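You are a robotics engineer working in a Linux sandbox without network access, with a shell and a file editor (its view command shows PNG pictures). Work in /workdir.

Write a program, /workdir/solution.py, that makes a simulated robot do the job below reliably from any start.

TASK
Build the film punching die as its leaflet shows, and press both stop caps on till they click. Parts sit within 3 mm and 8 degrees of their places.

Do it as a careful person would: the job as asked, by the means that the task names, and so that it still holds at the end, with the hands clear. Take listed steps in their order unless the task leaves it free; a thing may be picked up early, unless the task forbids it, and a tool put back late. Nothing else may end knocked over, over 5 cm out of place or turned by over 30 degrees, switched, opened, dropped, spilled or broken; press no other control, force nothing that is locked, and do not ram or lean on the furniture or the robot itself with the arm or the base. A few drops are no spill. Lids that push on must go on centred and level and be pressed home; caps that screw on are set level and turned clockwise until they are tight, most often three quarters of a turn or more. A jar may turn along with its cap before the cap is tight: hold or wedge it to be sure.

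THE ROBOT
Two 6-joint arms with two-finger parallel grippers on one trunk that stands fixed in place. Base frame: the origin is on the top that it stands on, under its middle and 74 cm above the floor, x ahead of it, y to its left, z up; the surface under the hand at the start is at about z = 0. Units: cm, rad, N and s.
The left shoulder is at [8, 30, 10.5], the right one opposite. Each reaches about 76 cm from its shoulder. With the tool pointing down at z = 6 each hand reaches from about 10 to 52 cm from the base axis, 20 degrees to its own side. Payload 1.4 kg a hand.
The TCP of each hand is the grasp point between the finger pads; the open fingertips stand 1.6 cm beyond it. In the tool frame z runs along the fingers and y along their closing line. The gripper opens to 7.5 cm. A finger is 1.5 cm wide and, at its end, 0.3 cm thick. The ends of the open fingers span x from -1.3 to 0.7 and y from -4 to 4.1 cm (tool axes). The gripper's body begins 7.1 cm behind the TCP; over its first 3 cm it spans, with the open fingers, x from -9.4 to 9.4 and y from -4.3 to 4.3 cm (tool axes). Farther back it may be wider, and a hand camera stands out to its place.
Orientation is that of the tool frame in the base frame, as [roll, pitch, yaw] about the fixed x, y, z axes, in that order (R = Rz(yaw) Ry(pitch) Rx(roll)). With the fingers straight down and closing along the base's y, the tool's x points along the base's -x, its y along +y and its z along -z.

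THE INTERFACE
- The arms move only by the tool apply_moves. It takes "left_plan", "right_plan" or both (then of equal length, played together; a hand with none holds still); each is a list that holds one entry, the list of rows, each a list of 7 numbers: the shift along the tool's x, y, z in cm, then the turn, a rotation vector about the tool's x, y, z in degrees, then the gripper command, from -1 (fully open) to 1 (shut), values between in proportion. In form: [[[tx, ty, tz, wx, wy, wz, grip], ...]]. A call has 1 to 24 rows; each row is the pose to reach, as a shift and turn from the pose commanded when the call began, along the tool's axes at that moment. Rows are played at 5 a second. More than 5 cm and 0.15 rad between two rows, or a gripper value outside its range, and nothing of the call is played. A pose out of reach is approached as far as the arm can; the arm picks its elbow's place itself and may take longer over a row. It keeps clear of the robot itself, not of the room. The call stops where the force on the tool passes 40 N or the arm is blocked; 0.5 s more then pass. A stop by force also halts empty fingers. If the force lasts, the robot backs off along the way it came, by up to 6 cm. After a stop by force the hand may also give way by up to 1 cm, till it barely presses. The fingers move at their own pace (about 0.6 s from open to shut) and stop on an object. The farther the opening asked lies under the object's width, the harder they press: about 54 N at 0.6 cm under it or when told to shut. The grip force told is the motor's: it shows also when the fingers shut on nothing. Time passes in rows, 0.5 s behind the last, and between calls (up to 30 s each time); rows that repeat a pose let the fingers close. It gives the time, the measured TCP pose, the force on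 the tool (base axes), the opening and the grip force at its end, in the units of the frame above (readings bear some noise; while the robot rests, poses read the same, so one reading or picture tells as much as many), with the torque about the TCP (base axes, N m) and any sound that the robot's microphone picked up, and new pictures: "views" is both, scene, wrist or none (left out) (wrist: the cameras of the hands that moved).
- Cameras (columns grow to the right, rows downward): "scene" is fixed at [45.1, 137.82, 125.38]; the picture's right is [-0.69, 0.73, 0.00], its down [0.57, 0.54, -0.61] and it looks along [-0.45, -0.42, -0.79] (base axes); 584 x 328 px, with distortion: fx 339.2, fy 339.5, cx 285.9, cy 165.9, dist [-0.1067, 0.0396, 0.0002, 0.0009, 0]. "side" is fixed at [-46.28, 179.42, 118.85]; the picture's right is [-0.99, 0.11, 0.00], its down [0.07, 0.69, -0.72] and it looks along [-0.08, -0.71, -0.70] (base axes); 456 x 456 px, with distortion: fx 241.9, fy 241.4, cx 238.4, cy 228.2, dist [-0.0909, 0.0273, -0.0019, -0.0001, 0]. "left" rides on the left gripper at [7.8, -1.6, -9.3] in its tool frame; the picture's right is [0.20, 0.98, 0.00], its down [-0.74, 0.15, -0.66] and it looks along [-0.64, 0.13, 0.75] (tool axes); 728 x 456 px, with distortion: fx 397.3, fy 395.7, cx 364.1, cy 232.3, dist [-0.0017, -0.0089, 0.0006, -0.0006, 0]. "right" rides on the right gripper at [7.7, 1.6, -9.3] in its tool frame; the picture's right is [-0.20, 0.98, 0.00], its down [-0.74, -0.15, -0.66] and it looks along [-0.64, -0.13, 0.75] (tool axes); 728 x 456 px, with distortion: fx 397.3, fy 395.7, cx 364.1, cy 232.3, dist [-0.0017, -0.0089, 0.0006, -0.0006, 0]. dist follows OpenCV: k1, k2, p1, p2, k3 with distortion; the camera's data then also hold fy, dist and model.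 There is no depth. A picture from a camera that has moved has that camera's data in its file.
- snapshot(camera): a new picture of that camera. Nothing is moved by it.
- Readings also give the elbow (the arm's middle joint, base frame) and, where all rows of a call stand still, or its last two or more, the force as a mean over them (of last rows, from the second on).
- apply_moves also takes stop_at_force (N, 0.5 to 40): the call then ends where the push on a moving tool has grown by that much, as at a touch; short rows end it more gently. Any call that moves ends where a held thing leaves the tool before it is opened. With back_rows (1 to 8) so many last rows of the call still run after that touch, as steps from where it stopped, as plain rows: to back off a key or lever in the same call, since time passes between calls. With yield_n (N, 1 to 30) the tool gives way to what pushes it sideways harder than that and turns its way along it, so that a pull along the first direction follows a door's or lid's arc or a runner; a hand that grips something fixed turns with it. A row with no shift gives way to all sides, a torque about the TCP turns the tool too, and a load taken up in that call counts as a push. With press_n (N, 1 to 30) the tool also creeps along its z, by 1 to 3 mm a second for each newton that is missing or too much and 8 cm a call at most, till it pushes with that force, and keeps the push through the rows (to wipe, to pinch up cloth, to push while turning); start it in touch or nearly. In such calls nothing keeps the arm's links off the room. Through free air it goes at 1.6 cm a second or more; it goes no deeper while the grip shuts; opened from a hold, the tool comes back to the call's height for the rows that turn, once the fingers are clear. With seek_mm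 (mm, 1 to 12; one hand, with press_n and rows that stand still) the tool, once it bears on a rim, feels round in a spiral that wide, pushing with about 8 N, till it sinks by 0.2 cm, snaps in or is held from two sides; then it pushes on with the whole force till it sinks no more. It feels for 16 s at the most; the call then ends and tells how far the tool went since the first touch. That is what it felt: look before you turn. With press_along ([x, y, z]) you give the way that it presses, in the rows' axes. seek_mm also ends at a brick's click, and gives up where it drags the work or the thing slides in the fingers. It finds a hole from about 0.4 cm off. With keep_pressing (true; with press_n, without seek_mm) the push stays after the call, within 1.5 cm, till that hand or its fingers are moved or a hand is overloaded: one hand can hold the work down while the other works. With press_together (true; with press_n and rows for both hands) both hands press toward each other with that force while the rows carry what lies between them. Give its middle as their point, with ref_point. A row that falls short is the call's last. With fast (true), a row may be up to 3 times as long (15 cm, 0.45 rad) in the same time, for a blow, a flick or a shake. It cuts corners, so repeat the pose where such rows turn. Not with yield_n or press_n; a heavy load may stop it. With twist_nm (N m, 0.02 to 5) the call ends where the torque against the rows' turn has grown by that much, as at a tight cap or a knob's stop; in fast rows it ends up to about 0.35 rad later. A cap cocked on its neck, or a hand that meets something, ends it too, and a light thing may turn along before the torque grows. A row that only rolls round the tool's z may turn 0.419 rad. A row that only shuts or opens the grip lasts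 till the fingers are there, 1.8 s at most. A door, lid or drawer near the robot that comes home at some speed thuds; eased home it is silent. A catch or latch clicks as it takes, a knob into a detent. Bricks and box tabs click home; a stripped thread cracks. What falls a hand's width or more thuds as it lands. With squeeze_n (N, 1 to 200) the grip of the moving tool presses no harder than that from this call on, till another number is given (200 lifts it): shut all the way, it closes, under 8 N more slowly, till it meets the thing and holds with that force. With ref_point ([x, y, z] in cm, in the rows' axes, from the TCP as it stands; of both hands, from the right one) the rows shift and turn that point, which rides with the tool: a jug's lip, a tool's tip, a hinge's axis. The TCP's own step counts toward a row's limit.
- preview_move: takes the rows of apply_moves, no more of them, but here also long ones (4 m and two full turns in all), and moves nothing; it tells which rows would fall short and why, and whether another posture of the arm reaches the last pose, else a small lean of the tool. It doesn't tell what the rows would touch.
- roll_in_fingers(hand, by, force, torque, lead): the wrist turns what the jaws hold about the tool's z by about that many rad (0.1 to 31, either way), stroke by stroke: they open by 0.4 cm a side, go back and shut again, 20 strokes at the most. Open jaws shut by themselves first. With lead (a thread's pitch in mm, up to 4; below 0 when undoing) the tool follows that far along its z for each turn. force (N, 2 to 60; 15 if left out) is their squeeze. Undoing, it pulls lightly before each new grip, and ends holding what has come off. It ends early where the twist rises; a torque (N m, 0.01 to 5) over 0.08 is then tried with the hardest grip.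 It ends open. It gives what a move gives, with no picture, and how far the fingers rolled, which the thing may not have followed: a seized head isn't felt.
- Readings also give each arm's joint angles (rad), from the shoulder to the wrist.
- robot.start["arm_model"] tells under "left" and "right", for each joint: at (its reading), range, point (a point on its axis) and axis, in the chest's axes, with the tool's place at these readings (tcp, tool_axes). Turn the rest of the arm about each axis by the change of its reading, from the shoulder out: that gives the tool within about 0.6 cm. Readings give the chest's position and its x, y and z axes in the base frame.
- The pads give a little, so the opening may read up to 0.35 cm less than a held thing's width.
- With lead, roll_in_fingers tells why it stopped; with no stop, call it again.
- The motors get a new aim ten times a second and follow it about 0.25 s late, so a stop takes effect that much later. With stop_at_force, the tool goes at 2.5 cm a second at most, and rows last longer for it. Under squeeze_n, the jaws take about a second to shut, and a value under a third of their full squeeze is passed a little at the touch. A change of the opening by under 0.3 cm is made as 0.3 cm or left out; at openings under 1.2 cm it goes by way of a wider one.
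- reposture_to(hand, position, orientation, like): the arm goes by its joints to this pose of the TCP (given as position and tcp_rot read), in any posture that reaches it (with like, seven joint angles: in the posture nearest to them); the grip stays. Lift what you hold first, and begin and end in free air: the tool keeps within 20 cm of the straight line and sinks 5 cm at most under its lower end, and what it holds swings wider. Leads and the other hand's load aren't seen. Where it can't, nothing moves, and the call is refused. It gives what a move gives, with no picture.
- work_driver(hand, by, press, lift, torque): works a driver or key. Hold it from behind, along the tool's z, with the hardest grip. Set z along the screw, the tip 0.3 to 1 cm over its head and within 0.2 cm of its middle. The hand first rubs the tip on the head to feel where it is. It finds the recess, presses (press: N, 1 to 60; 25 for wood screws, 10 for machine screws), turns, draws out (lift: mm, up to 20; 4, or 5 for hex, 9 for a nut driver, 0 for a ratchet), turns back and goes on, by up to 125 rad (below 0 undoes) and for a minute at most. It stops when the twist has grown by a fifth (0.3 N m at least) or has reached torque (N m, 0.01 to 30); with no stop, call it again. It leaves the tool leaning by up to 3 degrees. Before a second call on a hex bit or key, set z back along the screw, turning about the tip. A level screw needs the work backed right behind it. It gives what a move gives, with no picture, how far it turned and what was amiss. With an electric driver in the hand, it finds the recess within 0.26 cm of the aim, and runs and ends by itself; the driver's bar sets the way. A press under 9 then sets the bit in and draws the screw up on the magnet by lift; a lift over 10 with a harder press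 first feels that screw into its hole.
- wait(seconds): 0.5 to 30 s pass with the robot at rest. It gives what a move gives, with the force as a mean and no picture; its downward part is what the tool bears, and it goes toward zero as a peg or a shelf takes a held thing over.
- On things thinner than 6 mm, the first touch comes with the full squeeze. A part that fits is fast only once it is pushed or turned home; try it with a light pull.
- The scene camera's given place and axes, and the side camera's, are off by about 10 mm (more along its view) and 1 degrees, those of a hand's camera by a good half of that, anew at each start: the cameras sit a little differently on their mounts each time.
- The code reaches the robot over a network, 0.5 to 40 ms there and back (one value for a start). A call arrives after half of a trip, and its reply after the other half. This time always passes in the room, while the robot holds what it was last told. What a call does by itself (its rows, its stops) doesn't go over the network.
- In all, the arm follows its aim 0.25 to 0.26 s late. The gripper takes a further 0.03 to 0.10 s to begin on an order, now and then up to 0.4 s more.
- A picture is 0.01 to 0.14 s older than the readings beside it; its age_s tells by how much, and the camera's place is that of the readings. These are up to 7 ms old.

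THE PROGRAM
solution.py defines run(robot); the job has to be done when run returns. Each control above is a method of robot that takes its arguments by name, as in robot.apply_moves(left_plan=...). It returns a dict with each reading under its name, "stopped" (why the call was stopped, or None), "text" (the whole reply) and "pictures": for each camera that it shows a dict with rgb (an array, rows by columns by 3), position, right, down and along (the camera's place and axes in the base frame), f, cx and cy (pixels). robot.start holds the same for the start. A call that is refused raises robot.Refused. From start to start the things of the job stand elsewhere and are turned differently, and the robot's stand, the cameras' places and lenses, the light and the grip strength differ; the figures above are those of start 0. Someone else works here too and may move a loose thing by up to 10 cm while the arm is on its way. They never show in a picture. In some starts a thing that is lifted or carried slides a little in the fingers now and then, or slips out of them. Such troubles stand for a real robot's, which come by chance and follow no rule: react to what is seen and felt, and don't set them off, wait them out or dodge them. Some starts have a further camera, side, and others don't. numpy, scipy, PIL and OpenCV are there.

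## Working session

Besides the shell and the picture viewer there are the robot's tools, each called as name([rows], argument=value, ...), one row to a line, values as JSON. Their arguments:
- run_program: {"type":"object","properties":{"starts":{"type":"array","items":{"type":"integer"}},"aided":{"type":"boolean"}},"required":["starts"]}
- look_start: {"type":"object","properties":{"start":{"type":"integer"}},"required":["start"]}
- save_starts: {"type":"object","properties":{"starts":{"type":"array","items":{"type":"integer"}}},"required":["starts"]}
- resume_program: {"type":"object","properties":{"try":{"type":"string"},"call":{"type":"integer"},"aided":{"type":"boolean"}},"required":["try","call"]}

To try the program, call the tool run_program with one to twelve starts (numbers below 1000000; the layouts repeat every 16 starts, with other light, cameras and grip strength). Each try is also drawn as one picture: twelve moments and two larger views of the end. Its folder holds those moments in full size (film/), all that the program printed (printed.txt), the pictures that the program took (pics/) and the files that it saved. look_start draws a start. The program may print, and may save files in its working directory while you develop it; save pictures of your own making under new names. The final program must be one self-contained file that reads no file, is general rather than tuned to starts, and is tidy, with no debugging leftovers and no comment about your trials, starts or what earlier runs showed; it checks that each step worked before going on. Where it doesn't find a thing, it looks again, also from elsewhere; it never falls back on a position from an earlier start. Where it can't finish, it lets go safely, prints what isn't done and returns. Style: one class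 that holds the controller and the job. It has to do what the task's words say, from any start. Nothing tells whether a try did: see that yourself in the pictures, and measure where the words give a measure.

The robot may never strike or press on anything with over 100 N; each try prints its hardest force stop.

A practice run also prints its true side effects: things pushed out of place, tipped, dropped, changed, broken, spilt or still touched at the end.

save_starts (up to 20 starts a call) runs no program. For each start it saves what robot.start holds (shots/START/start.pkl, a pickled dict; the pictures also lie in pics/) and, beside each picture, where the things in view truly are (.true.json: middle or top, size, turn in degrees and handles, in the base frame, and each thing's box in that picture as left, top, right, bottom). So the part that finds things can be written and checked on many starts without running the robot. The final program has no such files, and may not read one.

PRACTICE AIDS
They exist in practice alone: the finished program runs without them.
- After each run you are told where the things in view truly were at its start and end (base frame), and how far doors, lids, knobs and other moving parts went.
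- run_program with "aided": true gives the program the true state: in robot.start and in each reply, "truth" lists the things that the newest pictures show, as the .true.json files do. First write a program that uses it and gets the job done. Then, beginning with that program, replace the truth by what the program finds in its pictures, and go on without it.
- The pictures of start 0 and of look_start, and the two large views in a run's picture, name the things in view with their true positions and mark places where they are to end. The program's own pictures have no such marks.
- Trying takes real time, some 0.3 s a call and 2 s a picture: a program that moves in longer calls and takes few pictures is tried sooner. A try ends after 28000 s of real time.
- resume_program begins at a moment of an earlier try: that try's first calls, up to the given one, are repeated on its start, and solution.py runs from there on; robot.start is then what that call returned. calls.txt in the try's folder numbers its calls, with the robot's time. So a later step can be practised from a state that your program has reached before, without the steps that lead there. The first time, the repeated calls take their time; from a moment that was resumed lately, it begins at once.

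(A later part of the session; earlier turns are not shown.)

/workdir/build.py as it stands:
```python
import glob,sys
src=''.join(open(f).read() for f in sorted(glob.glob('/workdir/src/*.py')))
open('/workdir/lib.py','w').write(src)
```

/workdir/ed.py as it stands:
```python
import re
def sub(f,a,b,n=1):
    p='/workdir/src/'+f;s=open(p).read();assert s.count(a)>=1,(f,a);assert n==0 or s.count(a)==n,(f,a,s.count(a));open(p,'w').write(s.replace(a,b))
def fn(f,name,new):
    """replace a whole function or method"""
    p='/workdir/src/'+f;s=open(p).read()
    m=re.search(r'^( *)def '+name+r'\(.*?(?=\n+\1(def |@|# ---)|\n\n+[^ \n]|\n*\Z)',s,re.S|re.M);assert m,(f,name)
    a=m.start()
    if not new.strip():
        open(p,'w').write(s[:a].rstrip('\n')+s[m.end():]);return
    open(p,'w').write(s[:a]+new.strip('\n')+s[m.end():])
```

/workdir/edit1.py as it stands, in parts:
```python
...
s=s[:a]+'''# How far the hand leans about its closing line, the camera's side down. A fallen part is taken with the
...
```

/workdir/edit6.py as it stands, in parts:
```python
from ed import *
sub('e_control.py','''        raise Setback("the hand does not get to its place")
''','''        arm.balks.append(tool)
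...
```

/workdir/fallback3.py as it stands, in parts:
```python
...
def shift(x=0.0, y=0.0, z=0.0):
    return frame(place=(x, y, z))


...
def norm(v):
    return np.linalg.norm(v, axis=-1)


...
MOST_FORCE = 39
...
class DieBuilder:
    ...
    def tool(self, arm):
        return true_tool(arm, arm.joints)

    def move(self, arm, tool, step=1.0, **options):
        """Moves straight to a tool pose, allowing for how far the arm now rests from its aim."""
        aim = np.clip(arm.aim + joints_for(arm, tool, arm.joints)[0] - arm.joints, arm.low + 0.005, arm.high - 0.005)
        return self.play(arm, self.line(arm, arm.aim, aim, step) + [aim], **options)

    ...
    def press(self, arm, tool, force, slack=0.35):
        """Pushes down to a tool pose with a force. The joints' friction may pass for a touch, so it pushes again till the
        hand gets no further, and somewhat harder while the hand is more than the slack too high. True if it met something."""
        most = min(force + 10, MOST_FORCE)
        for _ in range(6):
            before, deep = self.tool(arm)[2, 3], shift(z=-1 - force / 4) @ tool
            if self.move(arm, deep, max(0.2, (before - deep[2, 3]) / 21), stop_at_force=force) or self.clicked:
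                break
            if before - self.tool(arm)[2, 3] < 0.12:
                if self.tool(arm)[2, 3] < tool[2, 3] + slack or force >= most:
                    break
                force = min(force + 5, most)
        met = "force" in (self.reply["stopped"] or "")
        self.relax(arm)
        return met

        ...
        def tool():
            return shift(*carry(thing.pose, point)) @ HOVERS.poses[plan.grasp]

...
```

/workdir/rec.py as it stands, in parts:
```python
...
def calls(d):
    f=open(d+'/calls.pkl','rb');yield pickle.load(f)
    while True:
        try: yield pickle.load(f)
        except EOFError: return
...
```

View /workdir/v/chkC.png

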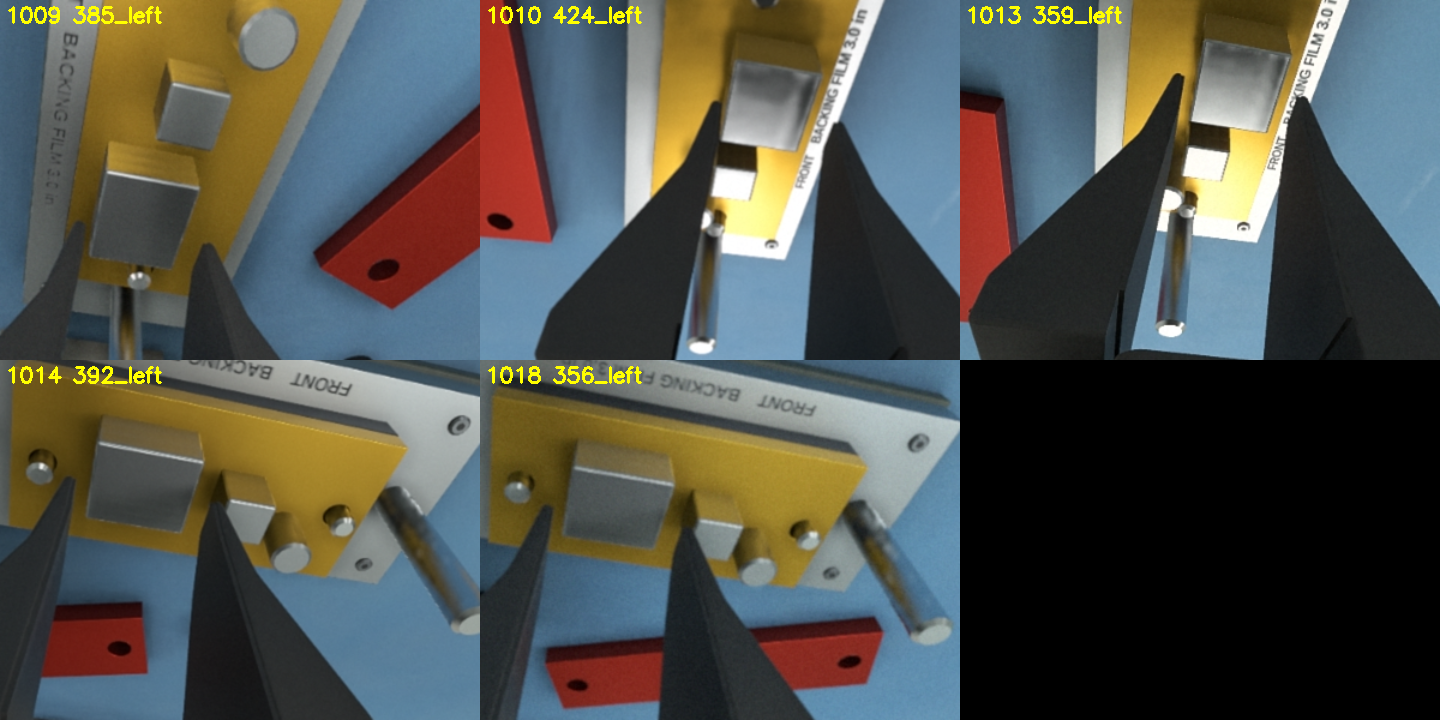

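```bash
cd /workdir && printf 'def run(robot):\n    print(robot.start.get("stopped"), robot.start["text"][:700])\n' > solution.py
```

```text
(no output)
```

resume_program(try="059_start1011", call=132)

```text
start 1011: the program ran to its end; ended at 219 s after 0 calls; force stops 1, the hardest at 82 N; side effects: pd dowel1 is still touched; picture: runs/060_start1011/film.png
truly, at the start (base frame, cm): black die plate middle [13.2, 2.3, 0.5], turned 140.0 degrees; brass guide plate middle [34.0, 29.7, 0.4], turned 168.0 degrees; red top plate middle [38.5, 11.0, 0.6], turned -90.0 degrees; window punch middle [15.1, 24.4, 1.7], turned -78.0 degrees; yellow die spring middle [46.5, -1.5, 1.9], turned 104.0 degrees; yellow die spring middle [19.6, -16.4, 1.9], turned -93.0 degrees; black stop cap middle [47.7, 15.7, 0.9], turned -6.0 degrees; cracked screen middle [25.5, -29.5, 1.6], turned -87.0 degrees; black front bezel middle [28.0, -49.0, 3.8], turned -90.0 degrees; new screen middle [28.0, -49.0, 2.6], turned -90.0 degrees; panel back case middle [28.0, -49.0, 2.9], turned -90.0 degrees; punching die leaflet middle [62.3, 17.1, 13.3], turned -90.0 degrees; display leaflet middle [58.9, -49.0, 13.3], turned -90.0 degrees; scrap tray middle [31.5, -69.0, 1.1], turned -90.0 degrees
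truly, at the end (base frame, cm): black die plate middle [13.2, 2.3, 0.5], turned 140.0 degrees; brass guide plate middle [34.0, 29.7, 0.4], turned 168.0 degrees; red top plate middle [38.5, 11.0, 0.6], turned -90.0 degrees; window punch middle [15.1, 24.4, 1.7], turned -78.0 degrees; pilot punch middle [31.2, -2.5, 1.7], turned 71.0 degrees; yellow die spring middle [46.5, -1.5, 1.9], turned 104.0 degrees; steel dowel middle [27.2, 5.6, 3.5], turned 3.0 degrees; yellow die spring middle [19.6, -16.4, 1.9], turned -93.0 degrees; black stop cap middle [47.7, 15.7, 0.9], turned -6.0 degrees; yellow plug middle [21.7, 53.5, 0.6], turned 180.0 degrees; green plug middle [17.6, 54.8, 0.6], turned 180.0 degrees; cracked screen middle [25.5, -29.5, 1.6], turned -87.0 degrees; punching die leaflet middle [62.3, 17.1, 13.3], turned -90.0 degrees
None time_s: 219.2
left_position: [27.52, 30.02, 23.41]
left_tcp_rot: [3.135, 0.368, 3.14]
left_ft_force: [-0.6, -0.2, 0.0]
left_moment: [-0.02, 0.0, 0.02]
left_gripper_width: 1.48
left_finger_force: 0.1
left_joint angles: [0.005, -0.286, 0.0, 1.62, 1.438, 1.578, 0.002]
left_elbow: [0.6, 29.99, 35.8]
right_position: [27.84, 5.57, 4.24]
right_tcp_rot: [-3.093, 0.045, -1.829]
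right_ft_force: [1.2, 2.6, 8.1]
right_moment: [-0.06, 0.13, 0.0]
right_gripper_width: 0.7
right_finger_force: 58.9
right_joint angles: [1.061, 0.724, 0.0, 1.159, 1.203, 1.606, -0.251]
right_elbow: [15.5, -13.02, 30.3]
right joints allow a turn about the tool's z of: [2.269, -1.745]
chest position: [-0.02, 0.01, 10.5]
chest axe
```

resume_program(try="059_start1011", call=113)

```text
start 1011: the program ran to its end; ended at 183 s after 0 calls; force stops 0; side effects: pd dowel1 is still touched; picture: runs/061_start1011/film.png
truly, at the start (base frame, cm): black die plate middle [13.2, 2.3, 0.5], turned 140.0 degrees; brass guide plate middle [34.0, 29.7, 0.4], turned 168.0 degrees; red top plate middle [38.5, 11.0, 0.6], turned -90.0 degrees; window punch middle [15.1, 24.4, 1.7], turned -78.0 degrees; yellow die spring middle [46.5, -1.5, 1.9], turned 104.0 degrees; yellow die spring middle [19.6, -16.4, 1.9], turned -93.0 degrees; black stop cap middle [47.7, 15.7, 0.9], turned -6.0 degrees; cracked screen middle [25.5, -29.5, 1.6], turned -87.0 degrees; black front bezel middle [28.0, -49.0, 3.8], turned -90.0 degrees; new screen middle [28.0, -49.0, 2.6], turned -90.0 degrees; panel back case middle [28.0, -49.0, 2.9], turned -90.0 degrees; punching die leaflet middle [62.3, 17.1, 13.3], turned -90.0 degrees; display leaflet middle [58.9, -49.0, 13.3], turned -90.0 degrees; scrap tray middle [31.5, -69.0, 1.1], turned -90.0 degrees
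truly, at the end (base frame, cm): black die plate middle [13.2, 2.3, 0.5], turned 140.0 degrees; brass guide plate middle [34.0, 29.7, 0.4], turned 168.0 degrees; red top plate middle [38.5, 11.0, 0.6], turned -90.0 degrees; window punch middle [15.1, 24.4, 1.7], turned -78.0 degrees; pilot punch middle [31.2, -2.5, 1.7], turned 71.0 degrees; yellow die spring middle [46.5, -1.5, 1.9], turned 104.0 degrees; steel dowel middle [26.9, 4.2, 4.2], turned 15.0 degrees; yellow die spring middle [19.6, -16.4, 1.9], turned -93.0 degrees; black stop cap middle [47.7, 15.7, 0.9], turned -6.0 degrees; yellow plug middle [21.7, 53.5, 0.6], turned 180.0 degrees; cracked screen middle [25.5, -29.5, 1.6], turned -87.0 degrees; green plug middle [17.6, 54.8, 0.6], turned 180.0 degrees; punching die leaflet middle [62.3, 17.1, 13.3], turned -90.0 degrees
stopped in row 21 (right hand): the force on the tool changed by as much as was asked; the commanded pose now lies on the row's line, as far along as the tool got time_s: 183.3
left_position: [27.53, 29.97, 23.42]
left_tcp_rot: [3.135, 0.368, 3.138]
left_ft_force: [-0.2, 0.3, 0.6]
left_moment: [-0.02, 0.0, -0.02]
left_gripper_width: 1.48
left_finger_force: 0.1
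left_joint angles: [0.007, -0.286, 0.0, 1.62, 1.438, 1.58, 0.003]
left_elbow: [0.6, 29.99, 35.8]
right_position: [27.43, 3.91, 5.91]
right_tcp_rot: [-3.086, 0.009, -1.831]
right_ft_force: [1.1, 0.4, 3.4]
right_moment: [-0.05, 0.05, 0.04]
right_gripper_width: 0.67
right_finger_force: 58.9
right_joint angles: [1.056, 0.679, 0.0, 1.175, 1.265, 1.623, -0.253]
right_elbow: [15.1, -13.82, 31.0]
right joints allow a turn about the tool's z of: [2.269, -1.745]
chest position: [-0.02, 0.01, 10.5]
chest a
```

resume_program(try="059_start1011", call=130)

```text
start 1011: the program ran to its end; ended at 213 s after 0 calls; force stops 1, the hardest at 82 N; side effects: pd dowel1 is still touched; picture: runs/062_start1011/film.png
truly, at the start (base frame, cm): black die plate middle [13.2, 2.3, 0.5], turned 140.0 degrees; brass guide plate middle [34.0, 29.7, 0.4], turned 168.0 degrees; red top plate middle [38.5, 11.0, 0.6], turned -90.0 degrees; window punch middle [15.1, 24.4, 1.7], turned -78.0 degrees; yellow die spring middle [46.5, -1.5, 1.9], turned 104.0 degrees; yellow die spring middle [19.6, -16.4, 1.9], turned -93.0 degrees; black stop cap middle [47.7, 15.7, 0.9], turned -6.0 degrees; cracked screen middle [25.5, -29.5, 1.6], turned -87.0 degrees; black front bezel middle [28.0, -49.0, 3.8], turned -90.0 degrees; new screen middle [28.0, -49.0, 2.6], turned -90.0 degrees; panel back case middle [28.0, -49.0, 2.9], turned -90.0 degrees; punching die leaflet middle [62.3, 17.1, 13.3], turned -90.0 degrees; display leaflet middle [58.9, -49.0, 13.3], turned -90.0 degrees; scrap tray middle [31.5, -69.0, 1.1], turned -90.0 degrees
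truly, at the end (base frame, cm): black die plate middle [13.2, 2.3, 0.5], turned 140.0 degrees; brass guide plate middle [34.0, 29.7, 0.4], turned 168.0 degrees; red top plate middle [38.5, 11.0, 0.6], turned -90.0 degrees; window punch middle [15.1, 24.4, 1.7], turned -78.0 degrees; pilot punch middle [31.2, -2.5, 1.7], turned 71.0 degrees; yellow die spring middle [46.5, -1.5, 1.9], turned 104.0 degrees; steel dowel middle [27.1, 5.4, 3.6], turned 2.0 degrees; yellow die spring middle [19.6, -16.4, 1.9], turned -93.0 degrees; black stop cap middle [47.7, 15.7, 0.9], turned -6.0 degrees; yellow plug middle [21.7, 53.5, 0.6], turned 180.0 degrees; blue plug middle [29.9, 54.3, 0.6], turned -180.0 degrees; cracked screen middle [25.5, -29.5, 1.6], turned -87.0 degrees; green plug middle [17.6, 54.8, 0.6], turned 180.0 degrees; red plug middle [34.0, 56.3, 0.6], turned 180.0 degrees; punching die leaflet middle [62.3, 17.1, 13.3], turned -90.0 degrees
stopped in row 23 (right hand): the force on the tool passed its limit at 82 N (the readings are from after the stop); the commanded pose is now the measured one time_s: 212.6
left_position: [27.52, 30.02, 23.41]
left_tcp_rot: [3.135, 0.368, 3.14]
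left_ft_force: [-0.6, -0.3, 0.0]
left_moment: [-0.01, 0.0, 0.02]
left_gripper_width: 1.48
left_finger_force: 0.1
left_joint angles: [0.005, -0.286, 0.0, 1.62, 1.438, 1.578, 0.002]
left_elbow: [0.6, 29.99, 35.8]
right_position: [27.71, 5.38, 4.33]
right_tcp_rot: [-3.096, 0.019, -1.829]
right_ft_force: [0.5, 0.9, 2.4]
right_moment: [-0.07, 0.04, 0.03]
right_gripper_width: 0.7
right_finger_force: 58.9
right_joint angles: [1.063, 0.744, 0.0, 1.127, 1.241, 1.609, -0.25]
right_elbow: [15.7, -12.62, 29.9]
right joints allow a turn about the tool's z of: [2.269, -1.745]
chest position: [-0.02, 0.01, 10.5]
chest axe
```

```bash
cd /workdir && cp fallback3.py solution.py && cat rec.py | head -50; grep -n "press" dbg.py | head; grep -n -m12 "press" runs/058_start360/log.txt; grep -n "dowel\|\"cap\"" src/d_grasps.py
```

```text
"""recorder and replayer of robot calls"""
import pickle,time,numpy as np
class Recorder:
    def __init__(s,robot,path='calls.pkl'):
        s._r=robot;s.start=robot.start;s.Refused=robot.Refused;s.f=open(path,'wb');pickle.dump(robot.start,s.f);s.n=0;s.last={};s.time=0
    def __getattr__(s,name):
        def call(**k):
            try: r=getattr(s._r,name)(**k)
            except s.Refused as e: r=e
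            s.n+=1;pickle.dump((name,k,r if isinstance(r,dict) else str(r)),s.f);s.f.flush()
            if not isinstance(r,dict): raise r
            s.last=r;s.time=r.get('time_s',s.time)
            return r
        return call
class End(BaseException): pass
def calls(d):
    f=open(d+'/calls.pkl','rb');yield pickle.load(f)
    while True:
        try: yield pickle.load(f)
        except EOFError: return
class Replay:
    class Refused(Exception): pass
    def __init__(s,d,strict=False): s.it=calls(d);s.start=next(s.it);s.n=0;s.strict=strict
    def __getattr__(s,name):
        def call(**k):
            while True:
                c=next(s.it,None);s.n+=1
                if c is None: raise End('end of record')
                if c[0]==name: break
                if c[0]=='preview_move': continue
                raise End(f'call {s.n}: {name} asked, {c[0]} recorded')
            if isinstance(c[2],str): raise s.Refused(c[2])
            return c[2]
        return call
6:np.set_printoptions(precision=2,suppress=True,linewidth=200)
94:wrap('press',None,lambda s,r,arm,tool,f,*a:log('  press',f,'dz %.2f'%(s.tool(arm)[2,3]-tool[2,3]),'F',arm.force))
31:[61]   press 10 dz -0.45 F [-1.1 -3.3 -1.5]
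39:[64]   press 20 dz -0.25 F [0.8 2.2 1.1]
47:[66]   press 20 dz -0.00 F [ 0.5 -0.6  0.5]
87:[103]   press 10 dz -0.37 F [-3.9 -6.1 -1.5]
95:[106]   press 20 dz -0.32 F [-4.3 -5.5 -0.6]
103:[108]   press 20 dz -0.04 F [-4.2 -5.2 -0.8]
133:[149]   press 10 dz -2.50 F [-2.2  0.8  0.2]
139:[151]   press 12 dz 0.09 F [-2.4  5.  -1.7]
159:[182]   press 8 dz 0.03 F [0.6 0.1 0. ]
180:[225]   press 10 dz -1.48 F [ 0.2 -0.8 -0.2]
186:[227]   press 12 dz 0.03 F [0.4 0.2 0.1]
201:[245]   press 9 dz 0.14 F [ 2.6 -2.7  1.7]
45:    ("dowel", RACK_TOP + 0.25, 200, 20), ("die plate", 0.15, 200, 12), ("guide plate", 0.15, 200, 12),
47:    ("spring", 1.8, 20, 10), ("top plate", 0.15, 200, 10), ("cap", 0.3, 40, 20),
48:    ("lying dowel", 0.1), ("lying spring", 0.4, 20), ("lying cap", 0.35, 40, 0, -0.5),
57:    ("dowel", flat(0, DOWEL_Y, 0, 0.8), 1.4),
58:    ("dowel", flat(0, -DOWEL_Y, 0, 0.8), 1.4),
67:    ("cap", flat(0, PILLAR_Y, 0, 7.3), PILLAR_TOP - 7.3),
68:    ("cap", flat(0, -PILLAR_Y, 0, 7.3), PILLAR_TOP - 7.3),
```

```bash
cd /workdir && cat > t55.py <<'E'
import sys,glob,re,numpy as np
from rec import calls
from scipy.spatial.transform import Rotation as R
from multiprocessing import Pool
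def one(d):
    ends={}
    for l in open(d+'/log.txt'):
        m=re.match(r'\[(\d+)\]\s+press (\d+) dz (\S+)',l)
        if m: ends[int(m[1])]=(int(m[2]),float(m[3]))
    C=[]
    it=calls(d); next(it)
    for name,k,r in it:
        if isinstance(r,dict): r={a:b for a,b in r.items() if a!='pictures'}
        C.append((name,k,r))
    out=[]
    for n,(f,dz) in ends.items():
        i=n-1
        if 'stop_at_force' not in C[i][1]: i-=1
        if 'stop_at_force' not in C[i][1]: continue
        h='left' if 'left_plan' in C[i][1] else 'right'
        j=i
        def ispress(c):
            return c[0]=='apply_moves' and f<=c[1].get('stop_at_force',0)<=f+10 and np.linalg.norm(c[1][h+'_plan'][0][-1][:3])>1.5
        while ispress(C[j-1]): j-=1
        b=j-1
        while not(isinstance(C[b][2],dict) and h+'_position' in C[b][2]): b-=1
        p0=np.array(C[b][2][h+'_position']); R0=R.from_euler('xyz',C[b][2][h+'_tcp_rot'])
        seq=[]
        for c in C[j:i+1]:
            p=np.array(c[2][h+'_position']); t=np.degrees((R0.inv()*R.from_euler('xyz',c[2][h+'_tcp_rot'])).magnitude())
            seq.append((np.hypot(*(p-p0)[:2]),t,(p-p0)[2],'snap' in c[2]['text']))
        out.append((d[5:],n,f,dz,seq,round(C[i][2][h+'_gripper_width'],1)))
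    return out
if __name__=='__main__':
    A=[o for L in Pool(2).map(one,[d for r in sys.argv[1:] for d in sorted(glob.glob(f'runs/{r}_start*'))]) for o in L]
    print(len(A),'presses; lengths',np.bincount([len(a[4]) for a in A]))
    for a in A:
        if any(s[0]>0.45 for s in a[4][:-1]) or len(a[4])>=4:
            print(a[0],a[1],'F',a[2],'dz',a[3],'w',a[5],' '.join('(%.2f %.1f %.2f%s)'%(s[0],s[1],s[2],'*'*s[3]) for s in a[4]))
E
timeout 200 python3 t55.py 056 058 | head -70
```

```text
multiprocessing.pool.RemoteTraceback: 
"""
Traceback (most recent call last):
  File "/workdir/t55.py", line 7, in one
    for l in open(d+'/log.txt'):
             ~~~~^^^^^^^^^^^^^^
FileNotFoundError: [Errno 2] No such file or directory: 'runs/056_start354/log.txt'
"""

The above exception was the direct cause of the following exception:

Traceback (most recent call last):
  File "/workdir/t55.py", line 35, in <module>
    A=[o for L in Pool(2).map(one,[d for r in sys.argv[1:] for d in sorted(glob.glob(f'runs/{r}_start*'))]) for o in L]
                  ~~~~~~~~~~~^^^^^^^^^^^^^^^^^^^^^^^^^^^^^^^^^^^^^^^^^^^^^^^^^^^^^^^^^^^^^^^^^^^^^^^^^^^^^^
FileNotFoundError: [Errno 2] No such file or directory: 'runs/056_start354/log.txt'
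```

```bash
cd /workdir && sed -i "s|sorted(glob.glob(f'runs/{r}_start\*'))\]|sorted(glob.glob(f'runs/{r}_start*')) if glob.glob(d+'/log.txt')]|" t55.py && timeout 200 python3 t55.py 056 058 | head -70
```

```text
937 presses; lengths [  0 258 475 170  23   9   2]
056_start345 352 F 9 dz 0.33 w 3.1 (0.21 0.6 -2.81) (0.19 0.7 -3.51) (0.18 0.6 -3.51) (0.22 0.7 -3.54)
056_start345 593 F 10 dz -0.94 w 1.9 (0.01 0.5 -0.31) (0.12 0.6 -0.48) (0.10 0.5 -1.35) (0.13 0.8 -1.30)
056_start346 246 F 9 dz 0.11 w 3.0 (0.08 0.1 -0.54) (0.13 0.4 -0.68) (0.06 0.2 -0.88) (0.12 0.3 -0.97)
056_start347 293 F 9 dz 0.21 w 3.1 (0.21 0.8 -2.80) (0.87 2.6 -3.56) (0.72 2.3 -3.47) (0.48 1.1 -3.64) (0.47 1.2 -3.63)
056_start348 297 F 9 dz 0.19 w 4.6 (0.01 0.2 -2.87) (0.11 0.2 -3.06) (0.07 0.1 -3.12) (0.12 1.8 -3.27) (0.02 1.2 -3.66) (0.08 1.0 -3.73)
056_start348 447 F 9 dz 0.05 w 3.8 (0.18 0.5 -1.70) (0.14 0.6 -2.47) (0.13 0.7 -2.61) (0.14 2.0 -2.60)
056_start348 463 F 8 dz -0.09 w 1.9 (0.13 0.4 -2.45) (0.50 1.6 -4.68) (0.49 1.4 -4.67)
056_start348 593 F 20 dz -0.67 w 1.9 (0.46 0.5 -0.15) (0.65 1.2 -0.21) (1.39 2.5 -1.22) (1.44 2.4 -1.25)
056_start349 209 F 10 dz -1.47 w 5.6 (0.14 1.1 -0.39) (0.07 1.2 -0.63) (0.06 0.3 -1.79) (0.09 0.4 -1.79)
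056_start349 531 F 10 dz -2.17 w 4.8 (0.31 0.7 -0.29) (0.38 0.5 -0.81) (0.36 0.6 -1.34) (0.38 0.7 -2.67) (0.47 0.8 -2.72)
056_start351 406 F 10 dz -1.43 w 2.9 (0.09 0.3 -0.51) (0.08 0.4 -1.05) (0.08 0.4 -1.60) (0.07 0.7 -1.59)
056_start351 467 F 9 dz -0.01 w 3.7 (0.18 0.3 -3.34) (0.16 0.4 -4.09) (0.17 0.2 -4.36) (0.21 0.7 -4.36)
056_start353 505 F 9 dz 0.05 w 3.6 (0.11 0.3 -0.32) (0.07 0.3 -0.46) (0.22 0.6 -0.78) (0.12 0.4 -0.97) (0.17 0.2 -0.93)
056_start355 99 F 10 dz -0.09 w 0.7 (0.04 0.0 -0.20) (0.04 0.1 -0.39) (0.08 0.3 -0.52) (0.09 0.2 -0.62)
056_start355 426 F 9 dz -0.24 w 3.7 (0.09 0.3 -3.20) (0.05 0.5 -3.18) (0.07 1.3 -4.57) (0.17 1.1 -4.53)
056_start355 488 F 10 dz -0.27 w 2.0 (0.59 3.0 -0.54) (0.56 2.7 -0.58)
058_start354 240 F 9 dz 0.41 w 2.9 (0.15 0.3 -2.76) (0.27 0.3 -3.36) (0.19 0.4 -3.37) (0.27 0.8 -3.37) (0.51 0.7 -3.37)
058_start354 630 F 9 dz 0.09 w 3.7 (0.10 0.1 -3.08) (0.12 0.1 -3.73) (0.12 0.1 -4.07) (0.13 0.2 -4.05)
058_start358 322 F 9 dz 0.07 w 3.1 (0.18 0.3 -0.68) (0.06 0.1 -0.73) (0.32 1.2 -1.31) (0.34 1.4 -1.03)
058_start358 416 F 9 dz 0.44 w 4.6 (0.20 0.7 -0.56) (0.24 1.1 -0.53) (0.44 1.2 -0.53) (0.62 1.6 -0.51)
058_start359 298 F 9 dz 0.13 w 3.1 (0.14 1.0 -0.38) (0.14 0.8 -0.72) (0.21 0.8 -0.97) (0.10 0.6 -0.91)
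058_start359 360 F 9 dz 0.24 w 3.1 (0.28 0.5 -0.82) (0.30 0.5 -0.80) (0.93 2.0 -1.17) (1.04 2.8 -1.17)
058_start359 506 F 10 dz -1.46 w 1.4 (0.04 0.5 -0.15) (0.03 0.4 -0.38) (0.06 0.6 -1.75) (0.08 0.4 -1.75)
058_start360 288 F 9 dz -0.02 w 3.0 (0.03 0.0 -0.33) (0.04 0.1 -0.51) (0.04 0.1 -0.94) (0.14 0.4 -1.17) (0.04 0.1 -1.08)
058_start360 392 F 9 dz 0.46 w 3.7 (0.04 0.5 -0.47) (0.12 0.6 -0.48) (0.13 0.6 -0.47) (0.28 1.2 -0.42)
058_start361 334 F 9 dz 0.34 w 3.1 (0.03 0.4 -2.81) (0.08 0.5 -3.52) (0.20 0.7 -3.45) (0.15 0.6 -3.52)
058_start361 527 F 10 dz -2.41 w 4.8 (0.05 0.3 -0.46) (0.18 0.5 -1.10) (0.20 0.5 -2.69) (0.06 1.6 -2.73)
058_start362 421 F 9 dz 0.36 w 3.7 (0.14 0.1 -3.20) (0.13 0.2 -3.80) (0.14 0.5 -3.81) (0.09 0.4 -3.80) (0.12 0.7 -3.80)
058_start362 708 F 9 dz 0.28 w 3.6 (0.04 0.0 -0.18) (0.09 0.2 -0.31) (0.09 0.2 -0.31) (0.25 3.4 -0.72) (0.35 4.5 -0.71)
058_start363 271 F 9 dz 0.18 w 3.1 (0.70 2.2 -0.69) (0.69 1.8 -0.72)
058_start364 204 F 9 dz 0.09 w 2.9 (0.08 0.1 -0.32) (0.09 0.1 -0.28) (0.38 1.5 -0.56) (0.23 0.7 -0.69)
058_start364 316 F 9 dz 0.0 w 4.6 (0.02 0.3 -0.31) (0.03 0.3 -0.33) (0.16 1.4 -1.16) (0.10 2.0 -1.15)
058_start364 446 F 8 dz 1.35 w 1.9 (0.11 0.2 -2.62) (0.14 0.6 -2.82) (0.17 0.6 -2.82) (0.34 0.7 -2.89) (0.63 1.3 -3.23) (0.65 1.3 -3.29)
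058_start365 405 F 9 dz 0.36 w 4.2 (0.16 0.2 -0.65) (0.16 0.4 -0.65) (0.46 1.3 -0.65) (0.56 1.0 -0.66)
058_start366 380 F 9 dz 0.4 w 3.1 (0.11 0.2 -0.17) (0.03 0.2 -0.17) (0.34 0.8 -0.15) (0.28 0.8 -0.29) (0.28 0.8 -0.29)
058_start366 411 F 12 dz 0.56 w 1.4 (0.25 0.2 0.05) (0.54 0.3 0.15) (0.70 0.1 0.00) (0.99 0.4 -0.05)
058_start366 642 F 10 dz -0.87 w 1.9 (0.09 0.3 -0.23) (0.09 0.3 -0.35) (0.21 1.4 -1.20) (0.17 0.4 -1.38) (0.17 0.3 -1.25)
```

```bash
cd /workdir && python3 - <<'E'
from ed import sub
sub('e_control.py','''        hand gets no further, and somewhat harder while the hand is more than the slack too high. True if it met something."""
        most = min(force + 10, MOST_FORCE)
        for _ in range(6):
            before, deep = self.tool(arm)[2, 3], shift(z=-1 - force / 4) @ tool
            if self.move(arm, deep, max(0.2, (before - deep[2, 3]) / 21), stop_at_force=force) or self.clicked:
                break
''','''        hand gets no further, and somewhat harder while the hand is more than the slack too high. A firm push could wedge a part,
        so it gets fewer goes and ends where the hand skids sideways. True if it met something."""
        most, firm, start = min(force + 10, MOST_FORCE), force >= 20, self.tool(arm)[:2, 3]
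        for _ in range(3 if firm else 6):
            before, deep = self.tool(arm)[2, 3], shift(z=-1 - force / 4) @ tool
            if self.move(arm, deep, max(0.2, (before - deep[2, 3]) / 21), stop_at_force=force) or self.clicked:
                break
            if firm and norm(self.tool(arm)[:2, 3] - start) > 0.45:
                break
''')
E
python3 build.py && cp lib.py solution.py && python3 -c "import solution" && diff fallback3.py solution.py
```

```text
924,926c924,927
<         hand gets no further, and somewhat harder while the hand is more than the slack too high. True if it met something."""
<         most = min(force + 10, MOST_FORCE)
<         for _ in range(6):
---
>         hand gets no further, and somewhat harder while the hand is more than the slack too high. A firm push could wedge a part,
>         so it gets fewer goes and ends where the hand skids sideways. True if it met something."""
>         most, firm, start = min(force + 10, MOST_FORCE), force >= 20, self.tool(arm)[:2, 3]
>         for _ in range(3 if firm else 6):
928a930,931
>                 break
>             if firm and norm(self.tool(arm)[:2, 3] - start) > 0.45:
```

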